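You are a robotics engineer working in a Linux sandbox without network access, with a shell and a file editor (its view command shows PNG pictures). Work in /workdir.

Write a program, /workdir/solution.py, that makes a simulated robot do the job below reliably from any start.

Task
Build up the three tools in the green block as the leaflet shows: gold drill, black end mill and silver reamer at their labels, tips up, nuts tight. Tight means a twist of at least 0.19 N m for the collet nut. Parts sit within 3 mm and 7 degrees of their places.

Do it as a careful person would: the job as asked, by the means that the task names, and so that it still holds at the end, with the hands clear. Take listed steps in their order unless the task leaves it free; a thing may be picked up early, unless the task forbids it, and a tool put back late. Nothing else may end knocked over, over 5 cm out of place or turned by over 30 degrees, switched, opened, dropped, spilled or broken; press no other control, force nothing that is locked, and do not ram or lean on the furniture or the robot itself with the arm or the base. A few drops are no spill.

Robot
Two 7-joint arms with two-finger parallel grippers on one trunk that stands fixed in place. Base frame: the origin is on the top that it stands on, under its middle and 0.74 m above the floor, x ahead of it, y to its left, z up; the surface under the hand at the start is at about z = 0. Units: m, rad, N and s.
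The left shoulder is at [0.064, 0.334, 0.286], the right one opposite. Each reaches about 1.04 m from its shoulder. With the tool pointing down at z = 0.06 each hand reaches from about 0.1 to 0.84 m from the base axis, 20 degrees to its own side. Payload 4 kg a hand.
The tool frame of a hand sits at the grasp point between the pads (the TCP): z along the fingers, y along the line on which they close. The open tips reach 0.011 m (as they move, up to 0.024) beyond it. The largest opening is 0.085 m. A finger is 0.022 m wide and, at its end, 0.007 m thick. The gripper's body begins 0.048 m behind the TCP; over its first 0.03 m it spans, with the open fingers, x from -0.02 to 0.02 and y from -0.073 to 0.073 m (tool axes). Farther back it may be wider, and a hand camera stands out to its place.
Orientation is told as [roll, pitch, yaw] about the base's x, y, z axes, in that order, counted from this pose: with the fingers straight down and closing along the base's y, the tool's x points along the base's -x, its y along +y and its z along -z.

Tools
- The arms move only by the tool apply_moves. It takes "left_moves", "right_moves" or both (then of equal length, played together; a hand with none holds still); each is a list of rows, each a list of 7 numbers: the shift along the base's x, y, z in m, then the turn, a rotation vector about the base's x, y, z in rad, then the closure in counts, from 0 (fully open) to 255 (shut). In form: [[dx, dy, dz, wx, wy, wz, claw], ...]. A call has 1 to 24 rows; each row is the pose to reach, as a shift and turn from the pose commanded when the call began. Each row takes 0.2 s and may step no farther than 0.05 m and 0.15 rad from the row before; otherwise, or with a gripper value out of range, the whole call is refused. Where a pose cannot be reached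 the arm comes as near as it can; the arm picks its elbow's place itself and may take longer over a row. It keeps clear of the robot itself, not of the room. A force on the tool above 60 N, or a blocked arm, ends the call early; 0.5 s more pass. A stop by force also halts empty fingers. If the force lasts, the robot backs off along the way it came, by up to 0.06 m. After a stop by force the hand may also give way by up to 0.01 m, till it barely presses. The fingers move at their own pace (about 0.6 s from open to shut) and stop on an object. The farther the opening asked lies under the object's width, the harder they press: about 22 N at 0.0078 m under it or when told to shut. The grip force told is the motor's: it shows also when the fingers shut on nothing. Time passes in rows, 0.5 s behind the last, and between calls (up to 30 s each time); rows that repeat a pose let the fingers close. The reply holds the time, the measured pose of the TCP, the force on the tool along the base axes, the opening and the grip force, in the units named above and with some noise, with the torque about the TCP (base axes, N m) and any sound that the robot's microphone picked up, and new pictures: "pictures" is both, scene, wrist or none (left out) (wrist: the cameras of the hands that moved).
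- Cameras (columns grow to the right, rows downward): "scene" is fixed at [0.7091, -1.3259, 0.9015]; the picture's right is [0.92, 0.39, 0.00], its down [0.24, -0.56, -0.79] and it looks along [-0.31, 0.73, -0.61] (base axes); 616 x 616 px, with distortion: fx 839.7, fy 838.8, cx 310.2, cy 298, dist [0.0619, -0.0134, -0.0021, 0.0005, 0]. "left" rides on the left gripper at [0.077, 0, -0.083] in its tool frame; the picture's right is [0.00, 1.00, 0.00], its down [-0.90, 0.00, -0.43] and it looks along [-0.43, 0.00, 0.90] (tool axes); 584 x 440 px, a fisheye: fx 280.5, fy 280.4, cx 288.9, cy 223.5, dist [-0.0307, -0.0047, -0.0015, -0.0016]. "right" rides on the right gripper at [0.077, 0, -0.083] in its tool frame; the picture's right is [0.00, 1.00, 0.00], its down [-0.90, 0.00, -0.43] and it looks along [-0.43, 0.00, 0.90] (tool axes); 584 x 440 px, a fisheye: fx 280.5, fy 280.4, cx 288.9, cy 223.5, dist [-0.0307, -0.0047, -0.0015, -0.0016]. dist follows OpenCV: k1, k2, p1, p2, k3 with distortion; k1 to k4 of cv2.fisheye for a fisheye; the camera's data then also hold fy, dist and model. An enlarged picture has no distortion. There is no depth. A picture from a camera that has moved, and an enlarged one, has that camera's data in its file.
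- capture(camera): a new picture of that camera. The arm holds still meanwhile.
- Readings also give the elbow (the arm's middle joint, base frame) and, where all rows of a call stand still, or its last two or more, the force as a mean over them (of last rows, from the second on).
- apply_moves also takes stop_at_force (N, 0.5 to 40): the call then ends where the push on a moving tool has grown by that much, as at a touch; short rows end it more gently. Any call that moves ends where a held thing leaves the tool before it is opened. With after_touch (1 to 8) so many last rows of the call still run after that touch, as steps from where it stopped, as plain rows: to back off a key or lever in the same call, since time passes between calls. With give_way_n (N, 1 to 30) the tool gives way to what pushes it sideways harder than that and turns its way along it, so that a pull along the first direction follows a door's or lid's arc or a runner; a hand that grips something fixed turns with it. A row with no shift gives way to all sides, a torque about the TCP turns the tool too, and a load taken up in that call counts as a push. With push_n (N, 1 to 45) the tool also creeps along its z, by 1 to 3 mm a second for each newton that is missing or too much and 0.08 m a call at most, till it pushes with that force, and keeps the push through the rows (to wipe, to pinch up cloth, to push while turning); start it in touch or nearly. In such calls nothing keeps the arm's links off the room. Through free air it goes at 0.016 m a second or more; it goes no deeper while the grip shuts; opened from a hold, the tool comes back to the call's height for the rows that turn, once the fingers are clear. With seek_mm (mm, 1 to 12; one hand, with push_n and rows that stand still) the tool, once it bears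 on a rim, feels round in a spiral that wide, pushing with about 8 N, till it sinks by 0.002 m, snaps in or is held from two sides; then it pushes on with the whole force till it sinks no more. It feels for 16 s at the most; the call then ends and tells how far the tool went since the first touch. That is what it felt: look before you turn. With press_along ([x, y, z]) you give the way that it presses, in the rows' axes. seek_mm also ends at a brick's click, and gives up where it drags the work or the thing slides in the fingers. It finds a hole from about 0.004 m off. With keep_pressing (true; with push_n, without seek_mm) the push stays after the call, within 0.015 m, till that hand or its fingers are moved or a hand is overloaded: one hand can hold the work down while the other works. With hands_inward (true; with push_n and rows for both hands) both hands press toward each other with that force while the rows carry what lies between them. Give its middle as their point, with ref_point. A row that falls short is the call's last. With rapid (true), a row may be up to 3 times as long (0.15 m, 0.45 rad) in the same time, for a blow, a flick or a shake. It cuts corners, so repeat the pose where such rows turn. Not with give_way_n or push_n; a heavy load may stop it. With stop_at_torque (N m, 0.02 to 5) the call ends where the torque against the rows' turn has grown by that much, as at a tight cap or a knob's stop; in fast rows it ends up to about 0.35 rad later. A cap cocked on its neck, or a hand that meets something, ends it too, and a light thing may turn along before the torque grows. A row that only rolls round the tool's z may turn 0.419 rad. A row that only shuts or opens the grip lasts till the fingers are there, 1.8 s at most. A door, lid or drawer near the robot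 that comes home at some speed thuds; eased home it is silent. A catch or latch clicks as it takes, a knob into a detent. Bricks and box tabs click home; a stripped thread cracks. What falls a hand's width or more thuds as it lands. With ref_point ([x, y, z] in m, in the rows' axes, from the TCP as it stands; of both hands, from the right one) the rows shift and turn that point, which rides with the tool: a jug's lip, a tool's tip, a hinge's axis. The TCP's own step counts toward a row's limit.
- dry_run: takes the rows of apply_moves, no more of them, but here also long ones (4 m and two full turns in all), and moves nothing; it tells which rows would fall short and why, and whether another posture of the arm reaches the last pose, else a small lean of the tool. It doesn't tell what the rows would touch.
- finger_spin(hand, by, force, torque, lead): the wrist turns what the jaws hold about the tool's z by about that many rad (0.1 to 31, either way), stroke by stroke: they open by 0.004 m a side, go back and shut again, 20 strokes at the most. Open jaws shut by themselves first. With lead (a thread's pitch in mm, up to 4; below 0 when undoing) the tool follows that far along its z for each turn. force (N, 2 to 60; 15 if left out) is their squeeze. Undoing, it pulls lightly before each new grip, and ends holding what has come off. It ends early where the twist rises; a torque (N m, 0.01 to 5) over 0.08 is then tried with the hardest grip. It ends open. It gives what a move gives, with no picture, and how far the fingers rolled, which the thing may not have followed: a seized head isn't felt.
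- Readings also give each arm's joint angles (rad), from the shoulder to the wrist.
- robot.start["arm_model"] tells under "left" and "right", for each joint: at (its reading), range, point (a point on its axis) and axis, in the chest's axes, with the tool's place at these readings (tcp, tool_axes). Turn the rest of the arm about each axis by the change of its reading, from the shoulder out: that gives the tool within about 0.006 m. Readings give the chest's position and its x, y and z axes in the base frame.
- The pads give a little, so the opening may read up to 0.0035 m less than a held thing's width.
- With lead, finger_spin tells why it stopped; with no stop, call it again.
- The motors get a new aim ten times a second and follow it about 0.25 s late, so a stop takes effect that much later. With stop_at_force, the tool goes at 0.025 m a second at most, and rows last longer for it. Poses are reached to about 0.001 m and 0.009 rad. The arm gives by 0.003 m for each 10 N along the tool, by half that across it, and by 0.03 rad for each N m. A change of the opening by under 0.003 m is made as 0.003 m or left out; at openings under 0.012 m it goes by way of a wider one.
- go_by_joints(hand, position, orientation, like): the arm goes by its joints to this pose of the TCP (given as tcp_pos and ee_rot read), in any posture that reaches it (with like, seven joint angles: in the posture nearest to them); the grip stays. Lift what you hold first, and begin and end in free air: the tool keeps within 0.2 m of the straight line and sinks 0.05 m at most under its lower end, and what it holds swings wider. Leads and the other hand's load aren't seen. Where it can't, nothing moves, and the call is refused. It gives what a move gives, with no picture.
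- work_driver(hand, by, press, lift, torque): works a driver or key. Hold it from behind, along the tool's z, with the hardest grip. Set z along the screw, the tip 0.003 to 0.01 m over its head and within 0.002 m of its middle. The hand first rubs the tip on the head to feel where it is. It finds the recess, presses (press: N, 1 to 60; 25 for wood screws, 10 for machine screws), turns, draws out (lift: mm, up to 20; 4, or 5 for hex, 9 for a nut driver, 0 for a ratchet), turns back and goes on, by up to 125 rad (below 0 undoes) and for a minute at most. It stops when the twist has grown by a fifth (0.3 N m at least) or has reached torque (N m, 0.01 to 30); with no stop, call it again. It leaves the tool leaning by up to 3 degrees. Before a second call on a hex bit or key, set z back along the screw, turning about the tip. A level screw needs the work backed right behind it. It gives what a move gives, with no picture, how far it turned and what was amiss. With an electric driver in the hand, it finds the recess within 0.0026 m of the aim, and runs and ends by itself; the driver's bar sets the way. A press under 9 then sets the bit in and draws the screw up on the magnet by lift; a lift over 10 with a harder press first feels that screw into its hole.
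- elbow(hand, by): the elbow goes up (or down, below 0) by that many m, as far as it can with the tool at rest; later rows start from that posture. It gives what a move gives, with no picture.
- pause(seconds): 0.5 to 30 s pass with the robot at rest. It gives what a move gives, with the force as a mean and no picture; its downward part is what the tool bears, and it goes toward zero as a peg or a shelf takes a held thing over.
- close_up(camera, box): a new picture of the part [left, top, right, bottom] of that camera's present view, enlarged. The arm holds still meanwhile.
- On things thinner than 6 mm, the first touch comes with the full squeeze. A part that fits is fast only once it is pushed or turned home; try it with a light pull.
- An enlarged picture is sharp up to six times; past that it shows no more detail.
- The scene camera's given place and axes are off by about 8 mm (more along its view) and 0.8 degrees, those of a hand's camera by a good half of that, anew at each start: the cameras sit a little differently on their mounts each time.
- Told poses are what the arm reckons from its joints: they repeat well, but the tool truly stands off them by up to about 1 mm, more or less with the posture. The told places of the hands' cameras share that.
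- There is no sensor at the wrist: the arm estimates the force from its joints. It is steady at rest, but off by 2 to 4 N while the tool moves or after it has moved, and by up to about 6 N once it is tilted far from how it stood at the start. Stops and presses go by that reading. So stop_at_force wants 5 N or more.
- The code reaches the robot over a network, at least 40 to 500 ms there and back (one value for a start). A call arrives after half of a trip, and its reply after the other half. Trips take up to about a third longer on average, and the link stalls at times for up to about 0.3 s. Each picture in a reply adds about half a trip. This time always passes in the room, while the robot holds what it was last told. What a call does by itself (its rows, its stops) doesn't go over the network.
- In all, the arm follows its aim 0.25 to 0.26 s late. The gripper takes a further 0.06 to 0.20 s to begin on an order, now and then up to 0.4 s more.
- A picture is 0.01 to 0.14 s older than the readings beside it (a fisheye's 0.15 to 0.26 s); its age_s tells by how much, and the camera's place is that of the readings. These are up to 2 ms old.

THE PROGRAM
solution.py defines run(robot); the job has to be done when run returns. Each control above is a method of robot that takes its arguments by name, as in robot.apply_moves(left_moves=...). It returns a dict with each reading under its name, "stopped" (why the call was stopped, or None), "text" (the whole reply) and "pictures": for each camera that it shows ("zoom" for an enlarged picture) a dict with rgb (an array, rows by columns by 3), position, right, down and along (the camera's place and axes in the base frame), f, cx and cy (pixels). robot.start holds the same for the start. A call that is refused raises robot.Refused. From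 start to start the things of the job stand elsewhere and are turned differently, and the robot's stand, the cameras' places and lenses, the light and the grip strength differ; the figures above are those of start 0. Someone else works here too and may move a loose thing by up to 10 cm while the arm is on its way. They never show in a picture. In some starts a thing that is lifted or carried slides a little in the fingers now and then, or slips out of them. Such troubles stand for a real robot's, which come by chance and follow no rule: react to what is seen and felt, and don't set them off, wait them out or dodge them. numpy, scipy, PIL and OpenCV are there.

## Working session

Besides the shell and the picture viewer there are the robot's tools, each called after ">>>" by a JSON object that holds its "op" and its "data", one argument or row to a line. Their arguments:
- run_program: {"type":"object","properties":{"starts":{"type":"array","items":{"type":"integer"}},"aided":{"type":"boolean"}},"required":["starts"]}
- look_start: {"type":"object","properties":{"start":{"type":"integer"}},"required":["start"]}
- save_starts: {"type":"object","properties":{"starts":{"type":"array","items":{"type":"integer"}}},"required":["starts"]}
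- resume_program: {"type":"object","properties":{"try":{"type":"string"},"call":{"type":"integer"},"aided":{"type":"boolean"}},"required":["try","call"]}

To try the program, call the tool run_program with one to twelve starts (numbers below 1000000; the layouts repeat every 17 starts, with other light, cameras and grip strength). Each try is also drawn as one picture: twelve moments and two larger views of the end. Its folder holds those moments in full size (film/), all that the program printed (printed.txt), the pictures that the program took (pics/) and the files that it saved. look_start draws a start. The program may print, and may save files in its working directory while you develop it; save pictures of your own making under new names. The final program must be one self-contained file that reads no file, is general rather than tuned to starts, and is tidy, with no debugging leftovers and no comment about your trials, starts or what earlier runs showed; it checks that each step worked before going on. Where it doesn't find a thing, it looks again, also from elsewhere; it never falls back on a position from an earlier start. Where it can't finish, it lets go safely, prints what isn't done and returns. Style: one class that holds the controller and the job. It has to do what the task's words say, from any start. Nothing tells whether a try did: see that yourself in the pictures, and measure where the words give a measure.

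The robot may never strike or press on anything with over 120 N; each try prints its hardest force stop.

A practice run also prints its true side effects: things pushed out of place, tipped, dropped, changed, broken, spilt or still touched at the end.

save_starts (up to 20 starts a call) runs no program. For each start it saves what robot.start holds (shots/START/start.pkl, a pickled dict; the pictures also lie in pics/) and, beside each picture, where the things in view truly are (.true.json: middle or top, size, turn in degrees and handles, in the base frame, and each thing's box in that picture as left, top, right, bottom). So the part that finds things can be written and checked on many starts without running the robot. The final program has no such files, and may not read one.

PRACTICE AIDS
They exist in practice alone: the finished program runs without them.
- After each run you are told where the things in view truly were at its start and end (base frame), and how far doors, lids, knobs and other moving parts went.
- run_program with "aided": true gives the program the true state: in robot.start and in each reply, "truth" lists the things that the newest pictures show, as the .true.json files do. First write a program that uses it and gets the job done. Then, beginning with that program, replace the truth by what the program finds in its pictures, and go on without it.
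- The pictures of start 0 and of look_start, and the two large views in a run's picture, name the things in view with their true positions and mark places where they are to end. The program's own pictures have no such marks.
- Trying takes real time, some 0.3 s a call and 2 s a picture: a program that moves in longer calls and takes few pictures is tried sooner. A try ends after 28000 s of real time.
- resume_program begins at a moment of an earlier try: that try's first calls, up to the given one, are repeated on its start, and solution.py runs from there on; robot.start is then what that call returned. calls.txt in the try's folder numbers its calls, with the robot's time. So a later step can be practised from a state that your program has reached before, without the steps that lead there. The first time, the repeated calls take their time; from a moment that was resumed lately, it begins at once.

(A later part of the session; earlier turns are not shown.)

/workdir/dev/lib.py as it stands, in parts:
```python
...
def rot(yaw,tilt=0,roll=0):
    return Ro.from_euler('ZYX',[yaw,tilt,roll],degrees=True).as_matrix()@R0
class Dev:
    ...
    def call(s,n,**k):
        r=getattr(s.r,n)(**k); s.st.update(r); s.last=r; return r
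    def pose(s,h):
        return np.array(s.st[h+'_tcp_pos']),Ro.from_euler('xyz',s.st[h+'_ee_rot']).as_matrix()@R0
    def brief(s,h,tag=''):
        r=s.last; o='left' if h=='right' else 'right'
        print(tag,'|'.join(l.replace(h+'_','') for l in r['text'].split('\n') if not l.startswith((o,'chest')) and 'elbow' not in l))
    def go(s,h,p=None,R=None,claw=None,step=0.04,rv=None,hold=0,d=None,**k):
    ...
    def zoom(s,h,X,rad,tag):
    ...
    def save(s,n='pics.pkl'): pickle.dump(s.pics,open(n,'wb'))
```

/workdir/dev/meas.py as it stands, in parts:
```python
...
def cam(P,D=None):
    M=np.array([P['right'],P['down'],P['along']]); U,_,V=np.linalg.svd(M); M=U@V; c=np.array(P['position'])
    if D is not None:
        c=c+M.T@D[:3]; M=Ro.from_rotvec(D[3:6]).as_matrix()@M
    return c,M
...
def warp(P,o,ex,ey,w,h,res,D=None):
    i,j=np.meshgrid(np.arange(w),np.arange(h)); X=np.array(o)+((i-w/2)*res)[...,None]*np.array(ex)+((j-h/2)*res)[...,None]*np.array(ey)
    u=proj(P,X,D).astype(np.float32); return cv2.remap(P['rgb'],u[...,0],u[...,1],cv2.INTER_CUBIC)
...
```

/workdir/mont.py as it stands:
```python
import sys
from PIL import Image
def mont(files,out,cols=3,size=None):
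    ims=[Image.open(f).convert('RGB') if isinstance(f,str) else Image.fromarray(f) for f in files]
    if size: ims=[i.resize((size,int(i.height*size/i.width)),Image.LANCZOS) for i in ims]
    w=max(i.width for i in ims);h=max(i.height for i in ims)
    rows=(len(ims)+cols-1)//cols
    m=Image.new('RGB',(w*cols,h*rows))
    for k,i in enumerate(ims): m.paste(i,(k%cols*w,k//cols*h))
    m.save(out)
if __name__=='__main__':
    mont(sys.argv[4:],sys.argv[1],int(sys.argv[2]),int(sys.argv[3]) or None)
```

View /tmp/a.png

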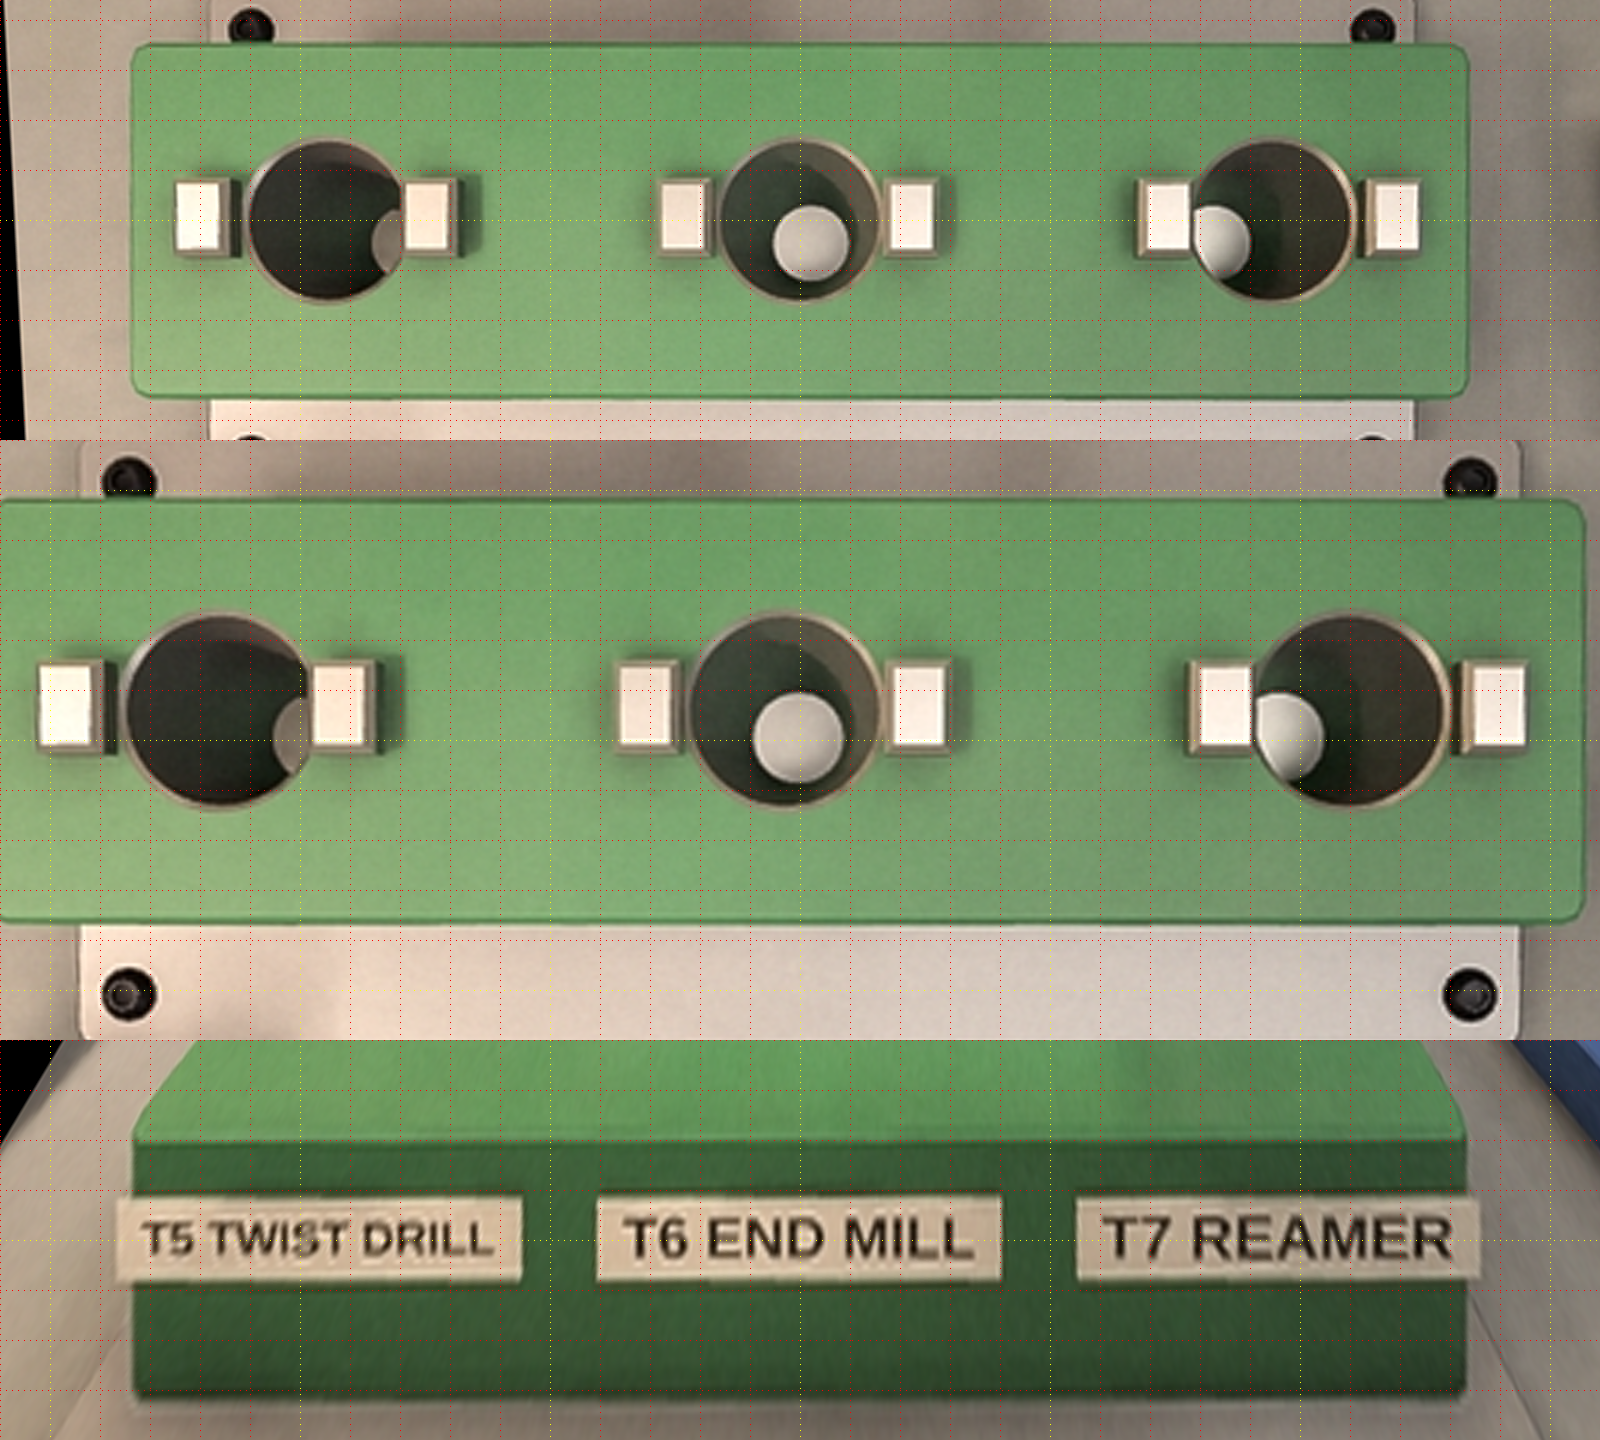

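```bash
cd /workdir/dev; cat >> meas.py <<'E'
def grid(im,res,step=0.01,org=(0,0)):
    im=im.copy(); h,w=im.shape[:2]
    for k in np.arange(-40,41):
        for v,axis in((w/2+(k*step-org[0])/res,0),(h/2-(k*step-org[1])/res,1)):
            v=int(round(v))
            if axis==0 and 0<=v<w: im[::6,v]=(255,0,0) if k%5 else (255,255,0)
            if axis==1 and 0<=v<h: im[v,::6]=(255,0,0) if k%5 else (255,255,0)
    return im
E
cat > m2.py <<'E'
from meas import *
np.set_printoptions(precision=4,suppress=True,linewidth=150)
D=np.load('x0.npy')[6:]
Ps=pickle.load(open('/workdir/runs/006_start0/pics.pkl','rb'))
print([(i,p['tag']) for i,p in enumerate(Ps)])
def side(P,xy,zc,w,h,res,D,step=0.005):
    c,M=cam(P,D); v=np.r_[xy,0]-c; v[2]=0; v/=np.linalg.norm(v); ex=np.cross(v,[0,0,1])
    return grid(warp(P,np.r_[xy,zc],ex,[0,0,-1],w,h,res,D),res,step,(0,zc))
ims=[side(Ps[8],[0.318,-0.168],0.05,500,1000,0.00012,D)]
for i in(13,16):
    P=Ps[i]
    if P['tag']!='side': P=Ps[i-1] if Ps[i-1]['tag']=='side' else Ps[i+1]
    ims.append(cv2.resize(P['rgb'][:,150:458],(500,1000)))
ims.append(np.vstack([side(Ps[3],[0.626,-0.586],0.02,400,500,0.0001,D),grid(warp(Ps[0],[0.626,-0.586,0.035],[1,0,0],[0,-1,0],400,500,0.0001,D),0.0001,0.005)]))
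cv2.imwrite('/tmp/a.png',np.hstack(ims)[...,::-1])
E
python3 m2.py
```

```text
[(0, 'collet'), (1, 'collet'), (2, 'collet'), (3, 'collet'), (4, 'collet'), (5, 'chuck'), (6, 'chuck'), (7, 'chuck'), (8, 'chuck'), (9, 'pre'), (10, 'held'), (11, 'held'), (12, 'side'), (13, 'grip'), (14, 'side'), (15, 'grip'), (16, 'sideL'), (17, 'gripL'), (18, 'sideL'), (19, 'gripL'), (20, 'sideL'), (21, 'gripL'), (22, 's')]
```

View /tmp/a.png

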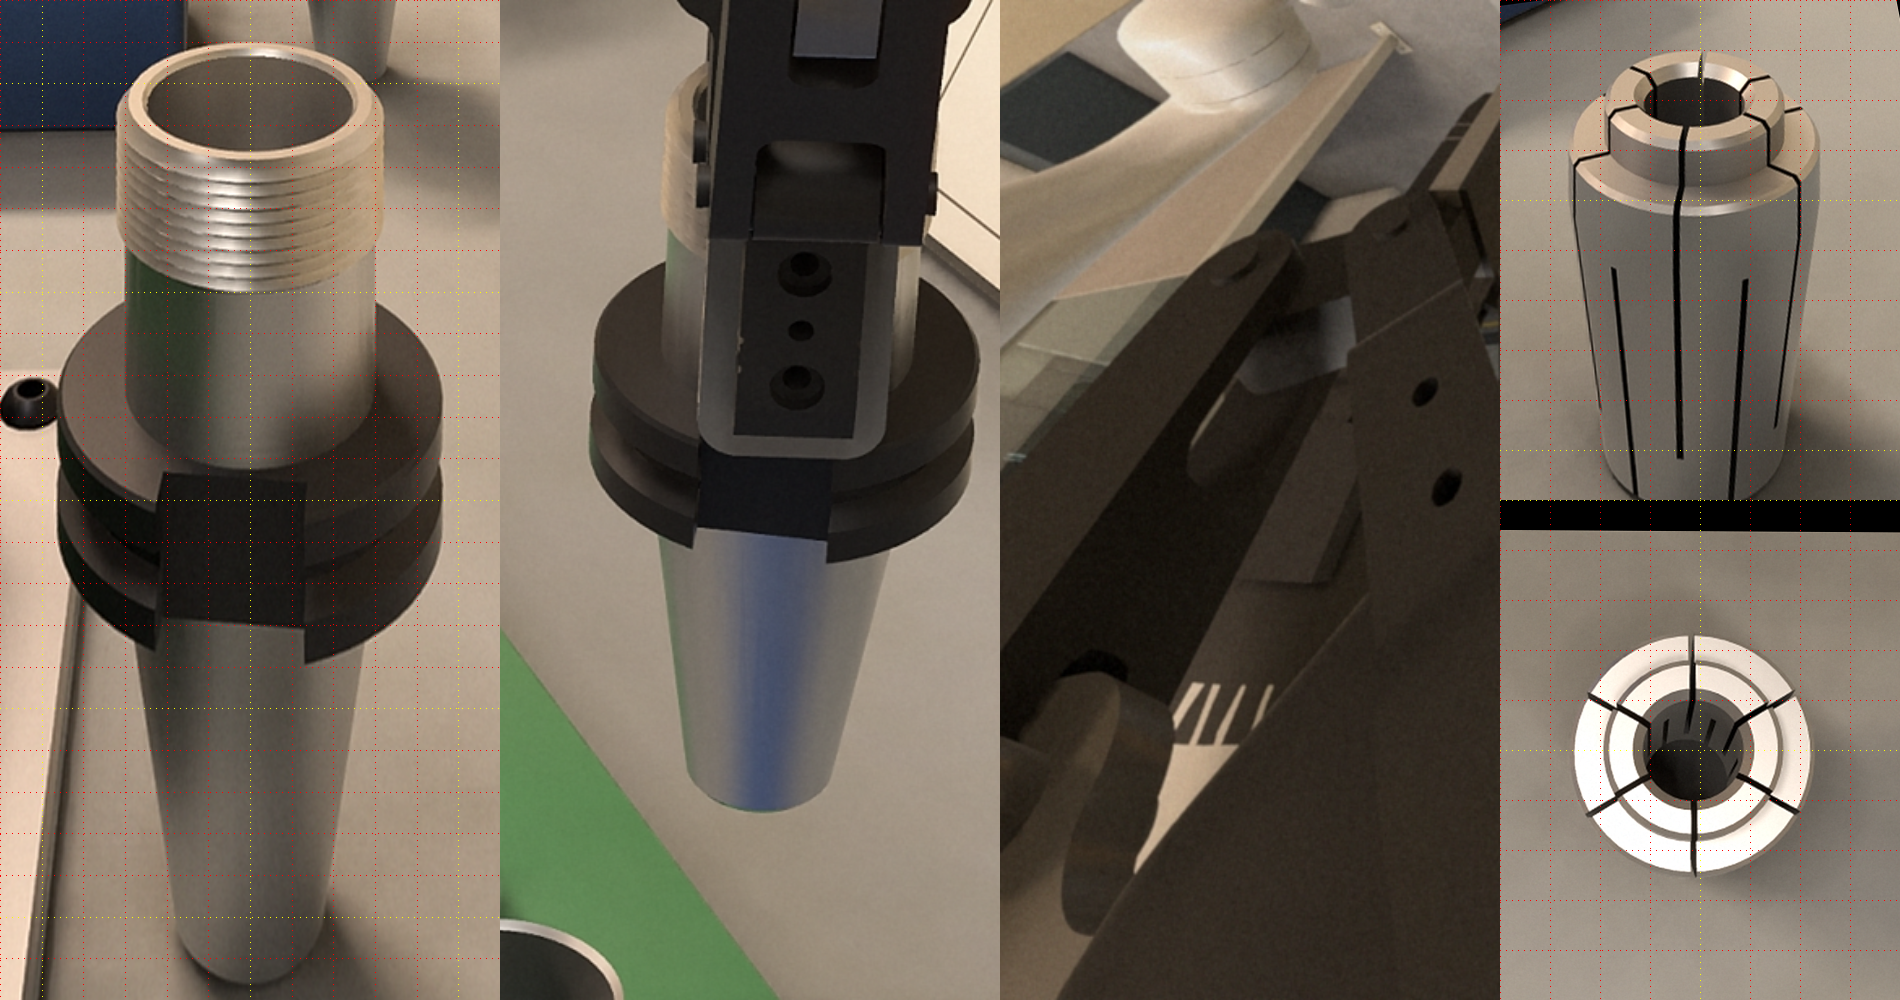

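```bash
cd /workdir; cat > solution.py <<'E'
import sys; sys.path.insert(0,'/workdir/dev')
from lib import *
def run(robot):
    d=Dev(robot); h='right'
    try:
        S=robot.start['pictures']['scene']
        for yaw,claw in[(0,0),(0,255),(90,255),(90,160),(90,0)]:
            p=np.array([0.45,-0.5,0.2]); v=p-S['position']; az=np.degrees(np.arctan2(v[1],v[0])); el=np.degrees(np.arctan2(-v[2],np.hypot(*v[:2])))
            v/=np.linalg.norm(v); ax=np.cross(v,[0,0,1]); ax/=np.linalg.norm(ax)
            R=Ro.from_rotvec(-ax*np.radians(el)).as_matrix()@rot(az-90+yaw)
            d.go(h,p,R,claw=claw,hold=3); d.brief(h)
            p,R=d.pose(h); print(R.T@v)
            P=d.zoom('scene',p-R[:,2]*0.09,0.14,'grip'); P['pose']=(p,R); P['width']=d.st[h+'_gripper_width']
            d.zoom(h,p,0.06,'fingers')
        d.go(h,[0.45,-0.5,0.3],rot(45))
        for q,pos,yaw in[([0.6,0.3,0,1.9,0,0.95,-0.8],[0.35,-0.45,0.3],90),(None,[0.3,-0.1,0.33],180),([-0.7,0.3,0,1.9,0,0.95,2],[0.3,-0.1,0.33],-90)]:
            try:
                k=dict(like=q) if q else {}
                d.call('go_by_joints',hand=h,position=pos,orientation=[0,0,float(np.radians(yaw))],**k); d.brief(h,'GBJ')
            except robot.Refused as e: print('refused',e)
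        for c in range(0,256,32):
            d.go(h,claw=c,hold=1); print(c,d.st[h+'_gripper_width'],d.st['time'])
    finally: d.save()
E
```

```text
(no output)
```

>>> {"op": "run_program", "data": {
  "starts": [0],
  "aided": true
}}

```text
start 0: the program ran to its end; ended at 36 s after 27 calls; force stops 0; side effects: none; picture: runs/007_start0/film.png
truly, at the start (base frame, m): collet chuck middle [0.187, 0.009, 0.049], turned -23.0 degrees; collet middle [0.22, -0.332, 0.018], turned 100.0 degrees; twist drill middle [0.469, -0.522, 0.044], turned -34.0 degrees; collet chuck middle [0.318, -0.168, 0.049], turned -52.0 degrees; collet middle [0.626, -0.586, 0.018], turned 29.0 degrees; end mill middle [0.508, -0.462, 0.041], turned -34.0 degrees; collet chuck middle [0.108, -0.218, 0.049], turned -8.0 degrees; collet middle [0.337, -0.529, 0.018], turned -154.0 degrees; reamer middle [0.429, -0.582, 0.046], turned -34.0 degrees; collet nut middle [0.477, -0.614, 0.035], turned -34.0 degrees; collet nut middle [0.517, -0.554, 0.035], turned -34.0 degrees; collet nut middle [0.557, -0.494, 0.035], turned -34.0 degrees; leaflet middle [0.547, -0.086, 0.133], turned -35.0 degrees; collet stand middle [0.469, -0.522, 0.012], turned -34.0 degrees
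truly, at the end (base frame, m): collet chuck middle [0.187, 0.009, 0.049], turned -23.0 degrees; collet middle [0.22, -0.332, 0.018], turned 100.0 degrees; twist drill middle [0.469, -0.522, 0.044], turned -34.0 degrees; collet chuck middle [0.318, -0.168, 0.049], turned -52.0 degrees; collet middle [0.626, -0.586, 0.018], turned 29.0 degrees; end mill middle [0.508, -0.462, 0.041], turned -34.0 degrees; collet chuck middle [0.108, -0.218, 0.049], turned -8.0 degrees; collet middle [0.337, -0.529, 0.018], turned -154.0 degrees; reamer middle [0.429, -0.582, 0.046], turned -34.0 degrees; collet nut middle [0.477, -0.614, 0.035], turned -34.0 degrees; collet nut middle [0.517, -0.554, 0.035], turned -34.0 degrees; collet nut middle [0.557, -0.494, 0.035], turned -34.0 degrees; leaflet middle [0.547, -0.086, 0.133], turned -35.0 degrees; blue holder stand middle [0.071, -0.099, 0.028], turned -45.0 degrees
2.4|tcp_pos: [0.4499, -0.4995, 0.2]|ee_rot: [-0.684, -0.003, 0.309]|ft_force: [1.0, -1.4, 1.6]|mean force: [1.05, -1.26, 1.96]|torque: [0.34, 0.09, -0.01]|gripper_width: 0.0853|gripper_force: 0.2|joint angles: [0.878, 0.511, 1.145, 2.168, 0.342, 0.442, -2.986]|right joints allow a turn about the tool's z of: [1.571, -6.283]
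[-0.0019999   0.99999374 -0.00291786]
 time: 4.5|tcp_pos: [0.4501, -0.5004, 0.2]|ee_rot: [-0.677, 0.002, 0.3]|ft_force: [1.2, -1.8, 2.8]|mean force: [1.25, -1.67, 2.48]|torque: [0.47, 0.2, 0.05]|gripper_width: 0.0|gripper_force: 17.1|joint angles: [0.874, 0.52, 1.154, 2.157, 0.302, 0.454, -2.948]|right joints allow a turn about the tool's z of: [1.571, -6.283]
[0.00184403 0.99998999 0.00407687]
 time: 8.8|tcp_pos: [0.45, -0.5, 0.1998]|ee_rot: [0.0, 0.682, 1.873]|ft_force: [-1.1, -2.7, 0.8]|mean force: [-0.45, -2.29, 0.67]|torque: [0.4, -0.24, 0.11]|gripper_width: 0.0|gripper_force: 16.6|joint angles: [0.682, 0.403, 0.833, 2.155, 0.688, 0.543, -1.768]|right joints allow a turn about the tool's z of: [3.142, -5.236]
[-9.99998600e-01  1.39125777e-03 -9.30073859e-04]
 time: 10.9|tcp_pos: [0.4499, -0.5, 0.1998]|ee_rot: [0.0, 0.682, 1.881]|ft_force: [-1.2, -2.3, 1.1]|mean force: [-1.11, -2.41, 1.17]|torque: [0.38, -0.22, 0.15]|gripper_width: 0.032|gripper_force: 0.2|joint angles: [0.684, 0.4, 0.836, 2.161, 0.695, 0.536, -1.766]|right joints allow a turn about the tool's z of: [3.142, -5.236]
[-9.99987940e-01 -4.82391054e-03 -9.21418765e-04]
 time: 12.9|tcp_pos: [0.4496, -0.5, 0.2008]|ee_rot: [0.0, 0.682, 1.873]|ft_force: [0.0, -3.4, 0.5]|mean force: [-0.02, -3.5, 0.54]|torque: [0.54, -0.1, 0.11]|gripper_width: 0.0853|gripper_force: 0.1|joint angles: [0.684, 0.401, 0.834, 2.155, 0.688, 0.546, -1.766]|right joints allow a turn about the tool's z of: [3.142, -5.236]
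[-9.99998600e-01  1.39125777e-03 -9.30073859e-04]
GBJ time: 18.6|tcp_pos: [0.3496, -0.4496, 0.2999]|ee_rot: [0.002, 0.002, 1.574]|ft_force: [1.2, 0.3, 0.1]|torque: [0.02, 0.02, 0.19]|gripper_width: 0.0853|gripper_force: 0.1|joint angles: [0.126, 0.024, 0.539, 1.862, -0.012, 1.258, -1.152]
refused it found no way there; nothing moved
GBJ time: 25.4|tcp_pos: [0.2997, -0.1, 0.3303]|ee_rot: [0.0, -0.002, -1.576]|ft_force: [2.9, -1.6, 0.3]|torque: [0.22, 0.24, 0.19]|gripper_width: 0.0853|gripper_force: 0.1|joint angles: [0.48, 0.07, -0.304, 1.716, 0.023, 1.36, 0.778]
0 0.0853 26.4
32 0.0744 27.9
64 0.0645 29.4
96 0.0533 30.7
128 0.0424 32.0
160 0.0325 33.3
192 0.0213 34.6
224 0.0099 35.9
```

```bash
cd /workdir; d=$(ls -dt runs/* | head -1); echo $d; cut -c1-400 $d/printed.txt | sed 's/|ft_force.*|gripper_width/|w/'; cd dev; cat > m3.py <<E
from meas import *
Ps=[p for p in pickle.load(open('/workdir/$d/pics.pkl','rb')) if p['tag']=='grip']
ims=[]
for i,P in enumerate(Ps):
    p,R=P['pose']; ex=R[:,0] if i<2 else R[:,1]
    im=warp(P,p-R[:,2]*0.1,ex,R[:,2],480 if i<2 else 340,600,0.0005); im=(255*(im/255)**.6).astype(np.uint8)
    ims.append(grid(im,0.0005,0.01,(0,0.1)))
cv2.imwrite('/tmp/a.png',np.hstack(ims)[...,::-1])
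E
python3 m3.py
```

```text
runs/007_start0
 time: 2.4|tcp_pos: [0.4499, -0.4995, 0.2]|ee_rot: [-0.684, -0.003, 0.309]|w: 0.0853|gripper_force: 0.2|joint angles: [0.878, 0.511, 1.145, 2.168, 0.342, 0.442, -2.986]|right joints allow a turn about the tool's z of: [1.571, -6.283]
[-0.0019999   0.99999374 -0.00291786]
 time: 4.5|tcp_pos: [0.4501, -0.5004, 0.2]|ee_rot: [-0.677, 0.002, 0.3]|w: 0.0|gripper_force: 17.1|joint angles: [0.874, 0.52, 1.154, 2.157, 0.302, 0.454, -2.948]|right joints allow a turn about the tool's z of: [1.571, -6.283]
[0.00184403 0.99998999 0.00407687]
 time: 8.8|tcp_pos: [0.45, -0.5, 0.1998]|ee_rot: [0.0, 0.682, 1.873]|w: 0.0|gripper_force: 16.6|joint angles: [0.682, 0.403, 0.833, 2.155, 0.688, 0.543, -1.768]|right joints allow a turn about the tool's z of: [3.142, -5.236]
[-9.99998600e-01  1.39125777e-03 -9.30073859e-04]
 time: 10.9|tcp_pos: [0.4499, -0.5, 0.1998]|ee_rot: [0.0, 0.682, 1.881]|w: 0.032|gripper_force: 0.2|joint angles: [0.684, 0.4, 0.836, 2.161, 0.695, 0.536, -1.766]|right joints allow a turn about the tool's z of: [3.142, -5.236]
[-9.99987940e-01 -4.82391054e-03 -9.21418765e-04]
 time: 12.9|tcp_pos: [0.4496, -0.5, 0.2008]|ee_rot: [0.0, 0.682, 1.873]|w: 0.0853|gripper_force: 0.1|joint angles: [0.684, 0.401, 0.834, 2.155, 0.688, 0.546, -1.766]|right joints allow a turn about the tool's z of: [3.142, -5.236]
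[-9.99998600e-01  1.39125777e-03 -9.30073859e-04]
GBJ time: 18.6|tcp_pos: [0.3496, -0.4496, 0.2999]|ee_rot: [0.002, 0.002, 1.574]|w: 0.0853|gripper_force: 0.1|joint angles: [0.126, 0.024, 0.539, 1.862, -0.012, 1.258, -1.152]
refused it found no way there; nothing moved
GBJ time: 25.4|tcp_pos: [0.2997, -0.1, 0.3303]|ee_rot: [0.0, -0.002, -1.576]|w: 0.0853|gripper_force: 0.1|joint angles: [0.48, 0.07, -0.304, 1.716, 0.023, 1.36, 0.778]
0 0.0853 26.4
32 0.0744 27.9
64 0.0645 29.4
96 0.0533 30.7
128 0.0424 32.0
160 0.0325 33.3
192 0.0213 34.6
224 0.0099 35.9
```

View /tmp/a.png

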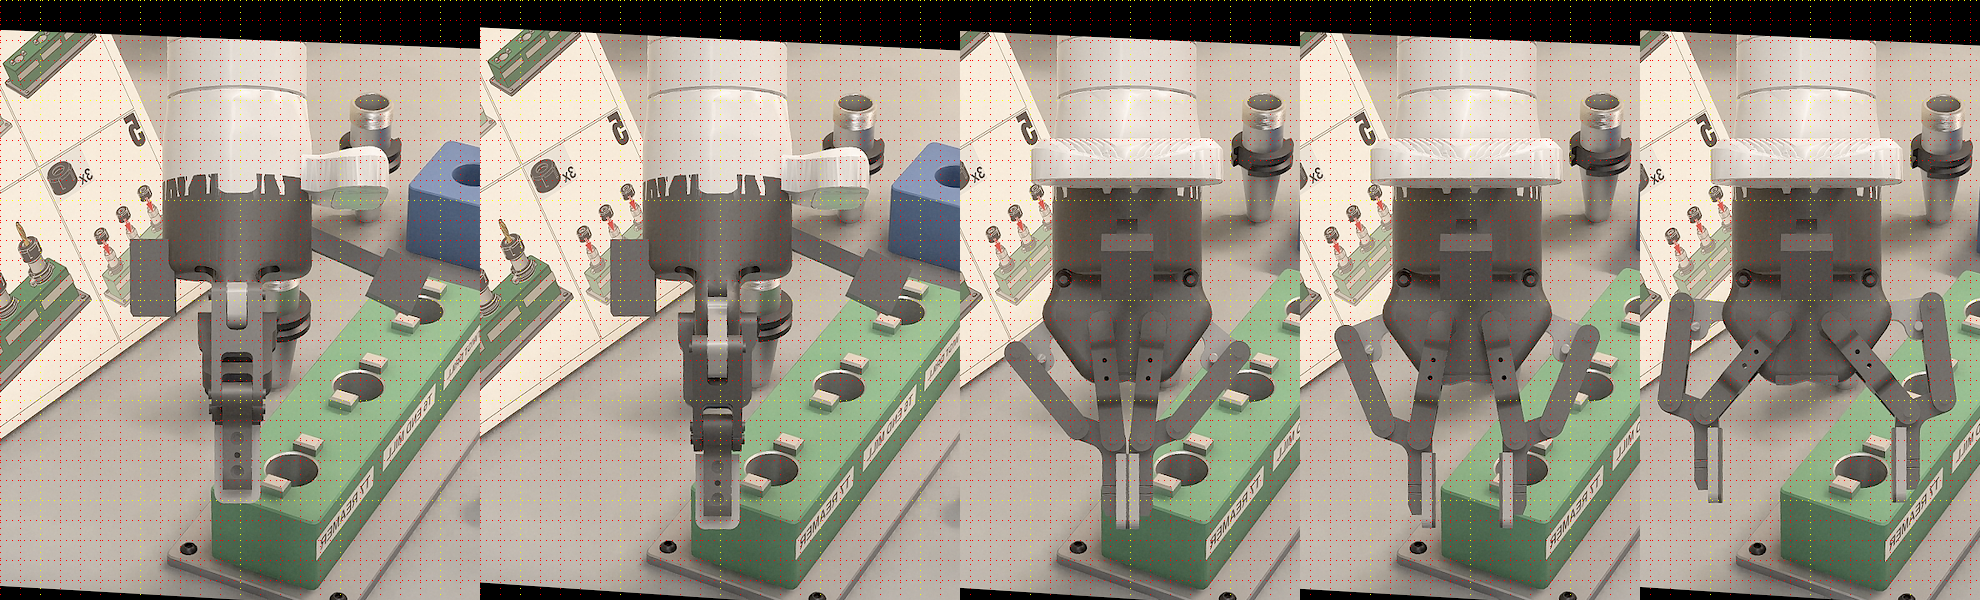

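```bash
cd /workdir/dev; cat > m4.py <<'E'
from meas import *
np.set_printoptions(precision=3,suppress=True,linewidth=150)
S=[pickle.load(open(f'../shots/{i}/start.pkl','rb')) for i in range(34)]
def ray(P,u):
    K=np.array([[P['f'],0,P['cx']],[0,P['fy'],P['cy']],[0,0,1]]); x=cv2.undistortPoints(np.array([[u]],float),K,np.array(P['dist'],float))[0,0]
    c,M=cam(P); r=np.r_[x,1]@M; return c,r/np.linalg.norm(r)
L={0:[(232,140),(205,20)],3:[(472,454),(585,0)],4:[(70,430),(5,280)],5:[(150,220),(70,0)],6:[(122,135),(35,0)],7:[(470,490),(590,240)],9:[(170,540),(35,0)],10:[(178,120),(105,0)],14:[(128,480),(0,325)],16:[(535,440),(600,120)]}
def res(x):
    a=np.r_[x[:2],0.1]; d=np.r_[x[2:],1]; d/=np.linalg.norm(d); o=[]
    for i,us in L.items():
        for u in us:
            c,r=ray(S[i]['pictures']['scene'],u); n=np.cross(r,d); o.append((a-c)@n/np.linalg.norm(n))
    return o
r=least_squares(res,np.zeros(4)); print(r.x,r.fun)
def tri(obs):
    A=np.zeros((3,3));b=np.zeros(3)
    for i,u in obs:
        c,r=ray(S[i]['pictures']['scene'],u); Q=np.eye(3)-np.outer(r,r); A+=Q;b+=Q@c
    return np.linalg.solve(A,b)
print('head',tri([(14,(30,235)),(16,(585,40)),(7,(550,200))]))
print('plate ring',tri([(2,(15,485)),(3,(452,522)),(4,(60,468)),(6,(82,150)),(7,(447,535)),(10,(127,128)),(14,(118,515)),(16,(530,467))]))
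ims=[]
for i in (2,5,10,14,3,7,16,20):
    P=S[i]['pictures']['scene']; K=np.array([[P['f'],0,P['cx']],[0,P['fy'],P['cy']],[0,0,1]])
    Q=dict(P); Q['rgb']=cv2.undistort(P['rgb'],K,np.array(P['dist'],float))
    left=i%17 in(3,7,16); a=np.radians(-135 if left else -45); u=np.array([np.cos(a),np.sin(a),0]); v=np.cross([0,0,1],u); b=np.array([.06,.33 if left else -.33,0])
    ims.append(grid(warp(Q,b+.25*v,u,-v,480,330,0.003),0.003,0.05,(0,.25)))
cv2.imwrite('/tmp/a.png',np.vstack([np.hstack(ims[:4]),np.hstack(ims[4:])])[...,::-1])
E
python3 m4.py
```

```text
[-0.002 -0.012 -0.21   0.017] [ 0.001 -0.004  0.015  0.013  0.007 -0.034 -0.001  0.009  0.008  0.019  0.008  0.012  0.026  0.003 -0.013  0.012 -0.022 -0.008 -0.021  0.001]
head [-0.022  0.005  0.754]
plate ring [-0.084 -0.009  0.116]
```

View /tmp/a.png

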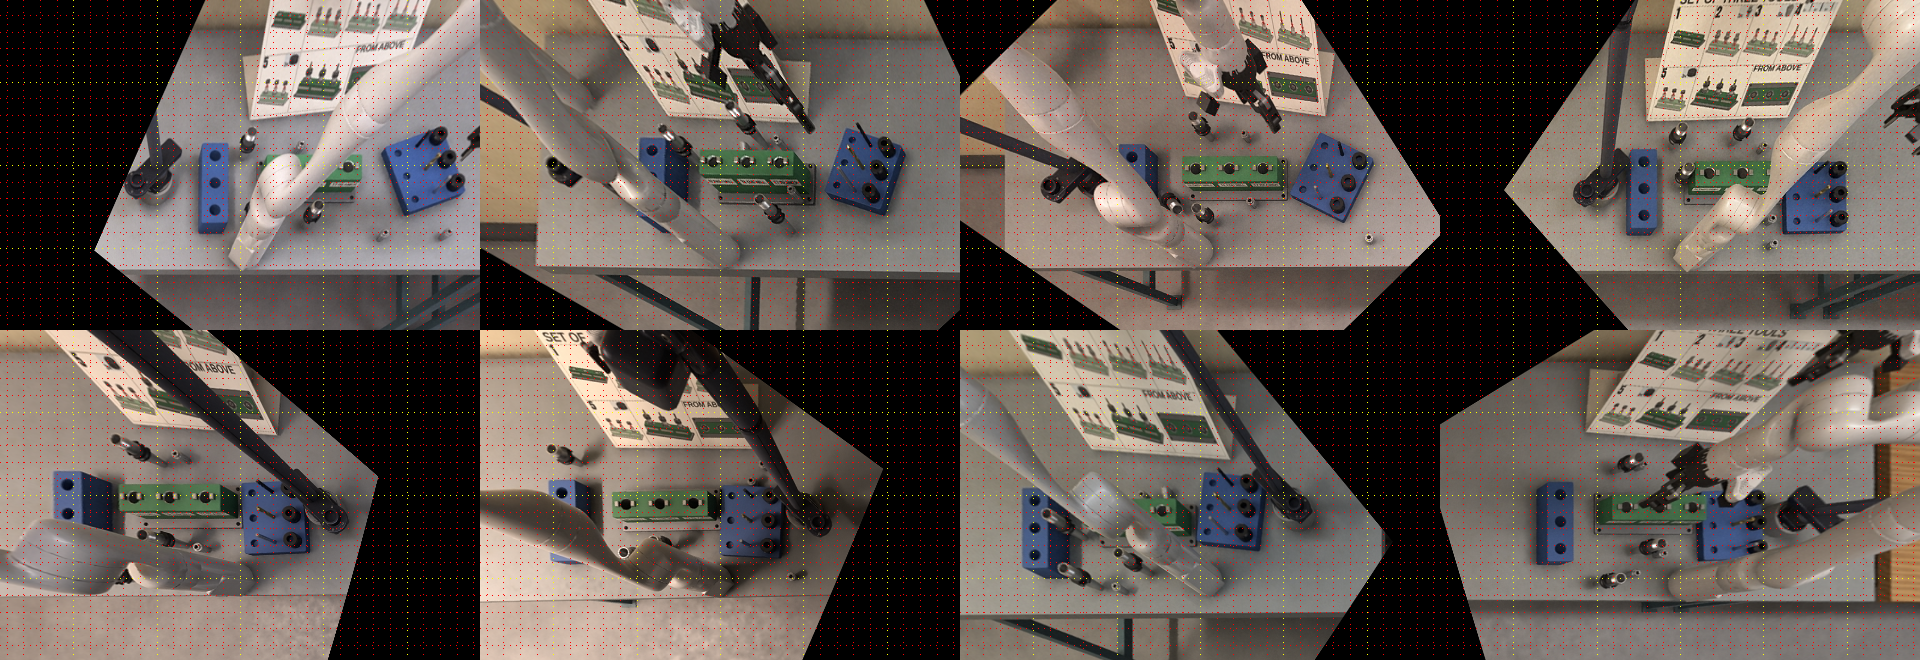

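```bash
cd /workdir; cat >> dev/lib.py <<'E'
def truth(d,name,near):
    T=[t for t in d.last['truth'] if t['name']==name]
    if T:
        t=min(T,key=lambda t:np.linalg.norm(np.array(t['centre'][:2])-near[:2])); print('   TRUE',t['name'],t['centre'],t['yaw'],t['tilt'],t['foot_top_z'])
def W(w): return int(round((0.0853-w)/0.000336))
E
cat > solution.py <<'E'
import sys; sys.path.insert(0,'/workdir/dev')
from lib import *
def run(robot):
    d=Dev(robot); h='right'
    S=np.array([0.2971,-0.2686])
    def look(n,z):
        P=d.zoom('scene',[*S,z],0.07,'s'); d.last=dict(truth=P['truth']); truth(d,n,S)
    try:
        d.go(h,[0.33,-0.25,0.25],rot(128),claw=W(0.06))
        d.go(h,[0.318,-0.168,0.15],rot(128)); d.go(h,[0.318,-0.168,0.092],rot(128),hold=1)
        d.go(h,claw=255,hold=2); d.brief(h,'grip')
        d.go(h,d=[0,0,0.09]); d.go(h,[*S,0.18],rot(134.7),hold=2); d.brief(h)
        d.zoom(h,[*S,0.14],0.06,'held')
        d.go(h,[*S,0.125],rot(134.7),hold=2); d.brief(h)
        d.go(h,d=[0,0,-0.03],stop_at_force=8,step=0.003); d.brief(h,'in'); look('collet chuck',0.09)
        d.go(h,claw=W(0.06),hold=1); d.go(h,d=[0,0,0.08]); look('collet chuck',0.09)
        C=[0.626,-0.586]
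        d.go(h,[*C,0.16],rot(90),claw=W(0.05)); d.go(h,[*C,0.043],rot(90),hold=1)
        d.go(h,claw=255,hold=2); d.brief(h,'grip'); d.go(h,d=[0,0,0.15]); 
        d.go(h,[*S,0.17],rot(135),hold=2); d.brief(h); d.zoom(h,[*S,0.14],0.04,'held')
        d.go(h,d=[0,0,-0.05],stop_at_force=6,step=0.003); d.brief(h,'in'); look('collet',0.11)
        d.go(h,claw=W(0.05),hold=1); d.brief(h); d.go(h,d=[0,0,0.05]); look('collet',0.11)
        d.go(h,claw=255,hold=1); d.go(h,d=[0,0,-0.07],stop_at_force=8,step=0.005); d.brief(h,'press'); look('collet',0.11)
        d.go(h,d=[0,0,0.03],claw=W(0.04),hold=2); d.zoom(h,[*S,0.12],0.03,'seat'); d.go(h,d=[0,0,0.05])
        T=[0.508,-0.462]
        d.go(h,[*T,0.18],rot(135)); d.go(h,[*T,0.074],rot(135),hold=1); d.zoom(h,[*T,0.05],0.04,'pre')
        d.go(h,claw=255,hold=2); d.brief(h,'grip'); d.go(h,d=[0,0,0.14]); 
        d.go(h,[*S,0.2],rot(135),hold=2); d.brief(h); d.zoom(h,[*S,0.15],0.04,'held')
        d.go(h,d=[0,0,-0.07],stop_at_force=6,step=0.003); d.brief(h,'in'); look('end mill',0.13); d.zoom(h,[*S,0.13],0.04,'held')
    finally: d.save()
E
cat > show.sh <<'E'
#!/bin/bash
d=$(ls -dt /workdir/runs/* | head -1); echo $d; cut -c1-900 $d/printed.txt | sed -e 's/|joint angles: \[[^]]*\]//; s/|right joints allow[^|]*//; s/gripper_//g; s/|ee_rot[^|]*//'
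E
chmod +x show.sh
```

```text
(no output)
```

>>> {"op": "run_program", "data": {
  "starts": [0],
  "aided": true
}}

```text
start 0: the program ran to its end; ended at 61 s after 40 calls; force stops 0; side effects: end mill is still touched; picture: runs/008_start0/film.png
truly, at the start (base frame, m): collet chuck middle [0.187, 0.009, 0.049], turned -23.0 degrees; collet middle [0.22, -0.332, 0.018], turned 100.0 degrees; twist drill middle [0.469, -0.522, 0.044], turned -34.0 degrees; collet chuck middle [0.318, -0.168, 0.049], turned -52.0 degrees; collet middle [0.626, -0.586, 0.018], turned 29.0 degrees; end mill middle [0.508, -0.462, 0.041], turned -34.0 degrees; collet chuck middle [0.108, -0.218, 0.049], turned -8.0 degrees; collet middle [0.337, -0.529, 0.018], turned -154.0 degrees; reamer middle [0.429, -0.582, 0.046], turned -34.0 degrees; collet nut middle [0.477, -0.614, 0.035], turned -34.0 degrees; collet nut middle [0.517, -0.554, 0.035], turned -34.0 degrees; collet nut middle [0.557, -0.494, 0.035], turned -34.0 degrees; leaflet middle [0.547, -0.086, 0.133], turned -35.0 degrees; collet stand middle [0.469, -0.522, 0.012], turned -34.0 degrees
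truly, at the end (base frame, m): collet chuck middle [0.187, 0.009, 0.049], turned -23.0 degrees; collet middle [0.22, -0.332, 0.018], turned 100.0 degrees; twist drill middle [0.469, -0.522, 0.044], turned -34.0 degrees; collet chuck middle [0.297, -0.269, 0.063], turned -45.0 degrees; collet middle [0.297, -0.269, 0.106], turned 72.0 degrees; end mill middle [0.297, -0.269, 0.123], turned -34.0 degrees; collet chuck middle [0.108, -0.218, 0.049], turned -8.0 degrees; collet middle [0.337, -0.529, 0.018], turned -154.0 degrees; reamer middle [0.429, -0.582, 0.046], turned -34.0 degrees; collet nut middle [0.477, -0.614, 0.035], turned -34.0 degrees; collet nut middle [0.517, -0.554, 0.035], turned -34.0 degrees; collet nut middle [0.557, -0.494, 0.035], turned -34.0 degrees; leaflet middle [0.547, -0.086, 0.133], turned -35.0 degrees; blue holder stand middle [0.071, -0.099, 0.028], turned -45.0 degrees; collet stand middle [0.469, -0.522, 0.012], turned -34.0 degrees
e: 11.9|joint angles: [0.625, 0.12, 0.417, 2.365, -0.08, 0.668, -0.935]|right joints allow a turn about the tool's z of: [3.84, -4.189]|stopped in row 10 (right hand): the force on the tool changed by as much as was asked; the commanded pose now lies on the row's line, as far along as the tool got
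press time: 41.2|tcp_pos: [0.2979, -0.268, 0.1467]|ee_rot: [0.0, 0.0, 2.354]|ft_force: [1.7, -1.7, 2.3]|torque: [0.24, 0.19, 0.27]|gripper_width: 0.0|gripper_force: 11.9|joint angles: [0.625, 0.12, 0.417, 2.365, -0.08, 0.668, -0.935]|right joints allow a turn about the tool's z of: [3.84, -4.189]|stopped in row 10 (right hand): the force on the tool changed by as much as was asked; the commanded pose now lies on the row's line, as far along as the tool got
   TRUE collet [0.297, -0.269, 0.105] 73.0 0 [0.088, 0.123]
grip time: 51.5|tcp_pos: [0.5085, -0.4621, 0.0745]|ee_rot: [-0.001, -0.004, 2.363]|ft_force: [1.2, 0.2, 2.5]|mean force: [1.96, -1.0, 1.08]|torque: [0.26, 0.25, 0.17]|gripper_width: 0.0096|gripper_force: 22.2|joint angles: [0.014, 0.693, 0.469, 1.763, -0.424, 0.789, -0.113]|right joints allow a turn about the tool's z of: [3.491, -4.538]
 time: 55.9|tcp_pos: [0.2973, -0.2689, 0.1999]|ee_rot: [-0.003, -0.002, 2.351]|ft_force: [2.0, -2.5, -0.5]|mean force: [1.41, -2.05, -0.48]|torque: [0.4, 0.12, 0.24]|gripper_width: 0.0096|gripper_force: 21.5|joint angles: [0.672, -0.014, 0.429, 2.262, 0.003, 0.89, -1.037]|right joints allow a turn about the tool's z of: [1.92, -4.014]
!! time: 60.2|tcp_pos: [0.2974, -0.2686, 0.1564]|ee_rot: [-0.002, -0.002, 2.351]|ft_force: [0.1, -1.4, 3.7]|torque: [0.22, 0.17, 0.27]|gripper_width: 0.0096|gripper_force: 22.0|joint angles: [0.642, 0.091, 0.433, 2.349, -0.063, 0.71, -0.955]|right joints allow a turn about the tool's z of: [2.094, -4.014]|stopped in row 17 (right hand): the force on the tool changed by as much as was asked; the commanded pose now lies on the row's line, as far along as the tool got
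in time: 60.2|tcp_pos: [0.2974, -0.2686, 0.1564]|ee_rot: [-0.002, -0.002, 2.351]|ft_force: [0.1, -1.4, 3.7]|torque: [0.22, 0.17, 0.27]|gripper_width: 0.0096|gripper_force: 22.0|joint angles: [0.642, 0.091, 0.433, 2.349, -0.063, 0.71, -0.955]|right joints allow a turn about the tool's z of: [2.094, -4.014]|stopped in row 17 (right hand): the force on the tool changed by as much as was asked; the commanded pose now lies on the row's line, as far along as the tool got
   TRUE end mill [0.297, -0.269, 0.123] -34.0 0 [0.088, 0.158]
```

```bash
cd /workdir; ./show.sh; d=$(ls -dt runs/* | head -1); tail -3 $d/calls.txt; python3 mont.py /tmp/a.png 6 300 $(ls $d/pics/*zoom.png)
```

```text
/workdir/runs/008_start0
grip time: 8.3|tcp_pos: [0.3178, -0.1687, 0.0927]|ft_force: [0.8, -1.5, 0.7]|mean force: [0.51, -1.57, 0.66]|torque: [0.1, 0.11, 0.2]|width: 0.0317|force: 21.8
 time: 11.6|tcp_pos: [0.298, -0.2682, 0.1794]|ft_force: [1.8, 0.5, -4.2]|mean force: [1.42, -0.38, -4.07]|torque: [-0.01, 0.19, 0.17]|width: 0.0317|force: 22.2
 time: 13.4|tcp_pos: [0.2965, -0.2692, 0.1254]|ft_force: [0.9, -1.5, -4.6]|mean force: [0.75, -1.48, -5.35]|torque: [0.18, 0.05, 0.21]|width: 0.0317|force: 21.5
!! time: 15.7|tcp_pos: [0.2971, -0.2687, 0.1069]|ft_force: [0.8, -0.4, -1.0]|torque: [-0.03, 0.1, 0.2]|width: 0.0317|force: 22.0|stopped in row 8 (right hand): the force on the tool changed by as much as was asked; the commanded pose now lies on the row's line, as far along as the tool got
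in time: 15.7|tcp_pos: [0.2971, -0.2687, 0.1069]|ft_force: [0.8, -0.4, -1.0]|torque: [-0.03, 0.1, 0.2]|width: 0.0317|force: 22.0|stopped in row 8 (right hand): the force on the tool changed by as much as was asked; the commanded pose now lies on the row's line, as far along as the tool got
   TRUE collet chuck [0.297, -0.268, 0.063] -45.0 0 [0.014, 0.112]
   TRUE collet chuck [0.297, -0.268, 0.063] -45.0 0 [0.014, 0.112]
grip time: 25.1|tcp_pos: [0.6265, -0.5849, 0.0438]|ft_force: [1.0, -0.4, 1.3]|mean force: [0.99, -0.61, 1.23]|torque: [0.15, 0.03, 0.17]|width: 0.0247|force: 21.8
 time: 30.1|tcp_pos: [0.2967, -0.2686, 0.1703]|ft_force: [1.7, -2.2, -1.0]|mean force: [1.1, -1.64, -1.07]|torque: [0.42, 0.13, 0.16]|width: 0.0247|force: 21.8
!! time: 33.8|tcp_pos: [0.2969, -0.2681, 0.1359]|ft_force: [0.5, -2.5, 2.1]|torque: [0.28, 0.09, 0.2]|width: 0.0247|force: 21.4|stopped in row 14 (right hand): the force on the tool changed by as much as was asked; the commanded pose now lies on the row's line, as far along as the tool got
in time: 33.8|tcp_pos: [0.2969, -0.2681, 0.1359]|ft_force: [0.5, -2.5, 2.1]|torque: [0.28, 0.09, 0.2]|width: 0.0247|force: 21.4|stopped in row 14 (right hand): the force on the tool changed by as much as was asked; the commanded pose now lies on the row's line, as far along as the tool got
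   TRUE collet [0.298, -0.269, 0.109] 73.0 1 [0.092, 0.127]
 time: 35.6|tcp_pos: [0.2969, -0.2681, 0.1358]|ft_force: [0.9, -2.4, 1.5]|mean force: [0.88, -2.44, 1.5]|torque: [0.3, 0.06, 0.2]|width: 0.0499|force: 0.1
   TRUE collet [0.297, -0.269, 0.106] 73.0 0 [0.088, 0.123]
!! time: 41.2|tcp_pos: [0.2979, -0.268, 0.1467]|ft_force: [1.7, -1.7, 2.3]|torque: [0.24, 0.19, 0.27]|width: 0.0|force: 11.9|stopped in row 10 (right hand): the force on the tool changed by as much as was asked; the commanded pose now lies on the row's line, as far along as the tool got
press time: 41.2|tcp_pos: [0.2979, -0.268, 0.1467]|ft_force: [1.7, -1.7, 2.3]|torque: [0.24, 0.19, 0.27]|width: 0.0|force: 11.9|stopped in row 10 (right hand): the force on the tool changed by as much as was asked; the commanded pose now lies on the row's line, as far along as the tool got
   TRUE collet [0.297, -0.269, 0.105] 73.0 0 [0.088, 0.123]
grip time: 51.5|tcp_pos: [0.5085, -0.4621, 0.0745]|ft_force: [1.2, 0.2, 2.5]|mean force: [1.96, -1.0, 1.08]|torque: [0.26, 0.25, 0.17]|width: 0.0096|force: 22.2
 time: 55.9|tcp_pos: [0.2973, -0.2689, 0.1999]|ft_force: [2.0, -2.5, -0.5]|mean force: [1.41, -2.05, -0.48]|torque: [0.4, 0.12, 0.24]|width: 0.0096|force: 21.5
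!! time: 60.2|tcp_pos: [0.2974, -0.2686, 0.1564]|ft_force: [0.1, -1.4, 3.7]|torque: [0.22, 0.17, 0.27]|width: 0.0096|force: 22.0|stopped in row 17 (right hand): the force on the tool changed by as much as was asked; the commanded pose now lies on the row's line, as far along as the tool got
in time: 60.2|tcp_pos: [0.2974, -0.2686, 0.1564]|ft_force: [0.1, -1.4, 3.7]|torque: [0.22, 0.17, 0.27]|width: 0.0096|force: 22.0|stopped in row 17 (right hand): the force on the tool changed by as much as was asked; the commanded pose now lies on the row's line, as far along as the tool got
   TRUE end mill [0.297, -0.269, 0.123] -34.0 0 [0.088, 0.158]
38 60.2 s apply_moves
39 60.4 s close_up
40 60.7 s close_up
```

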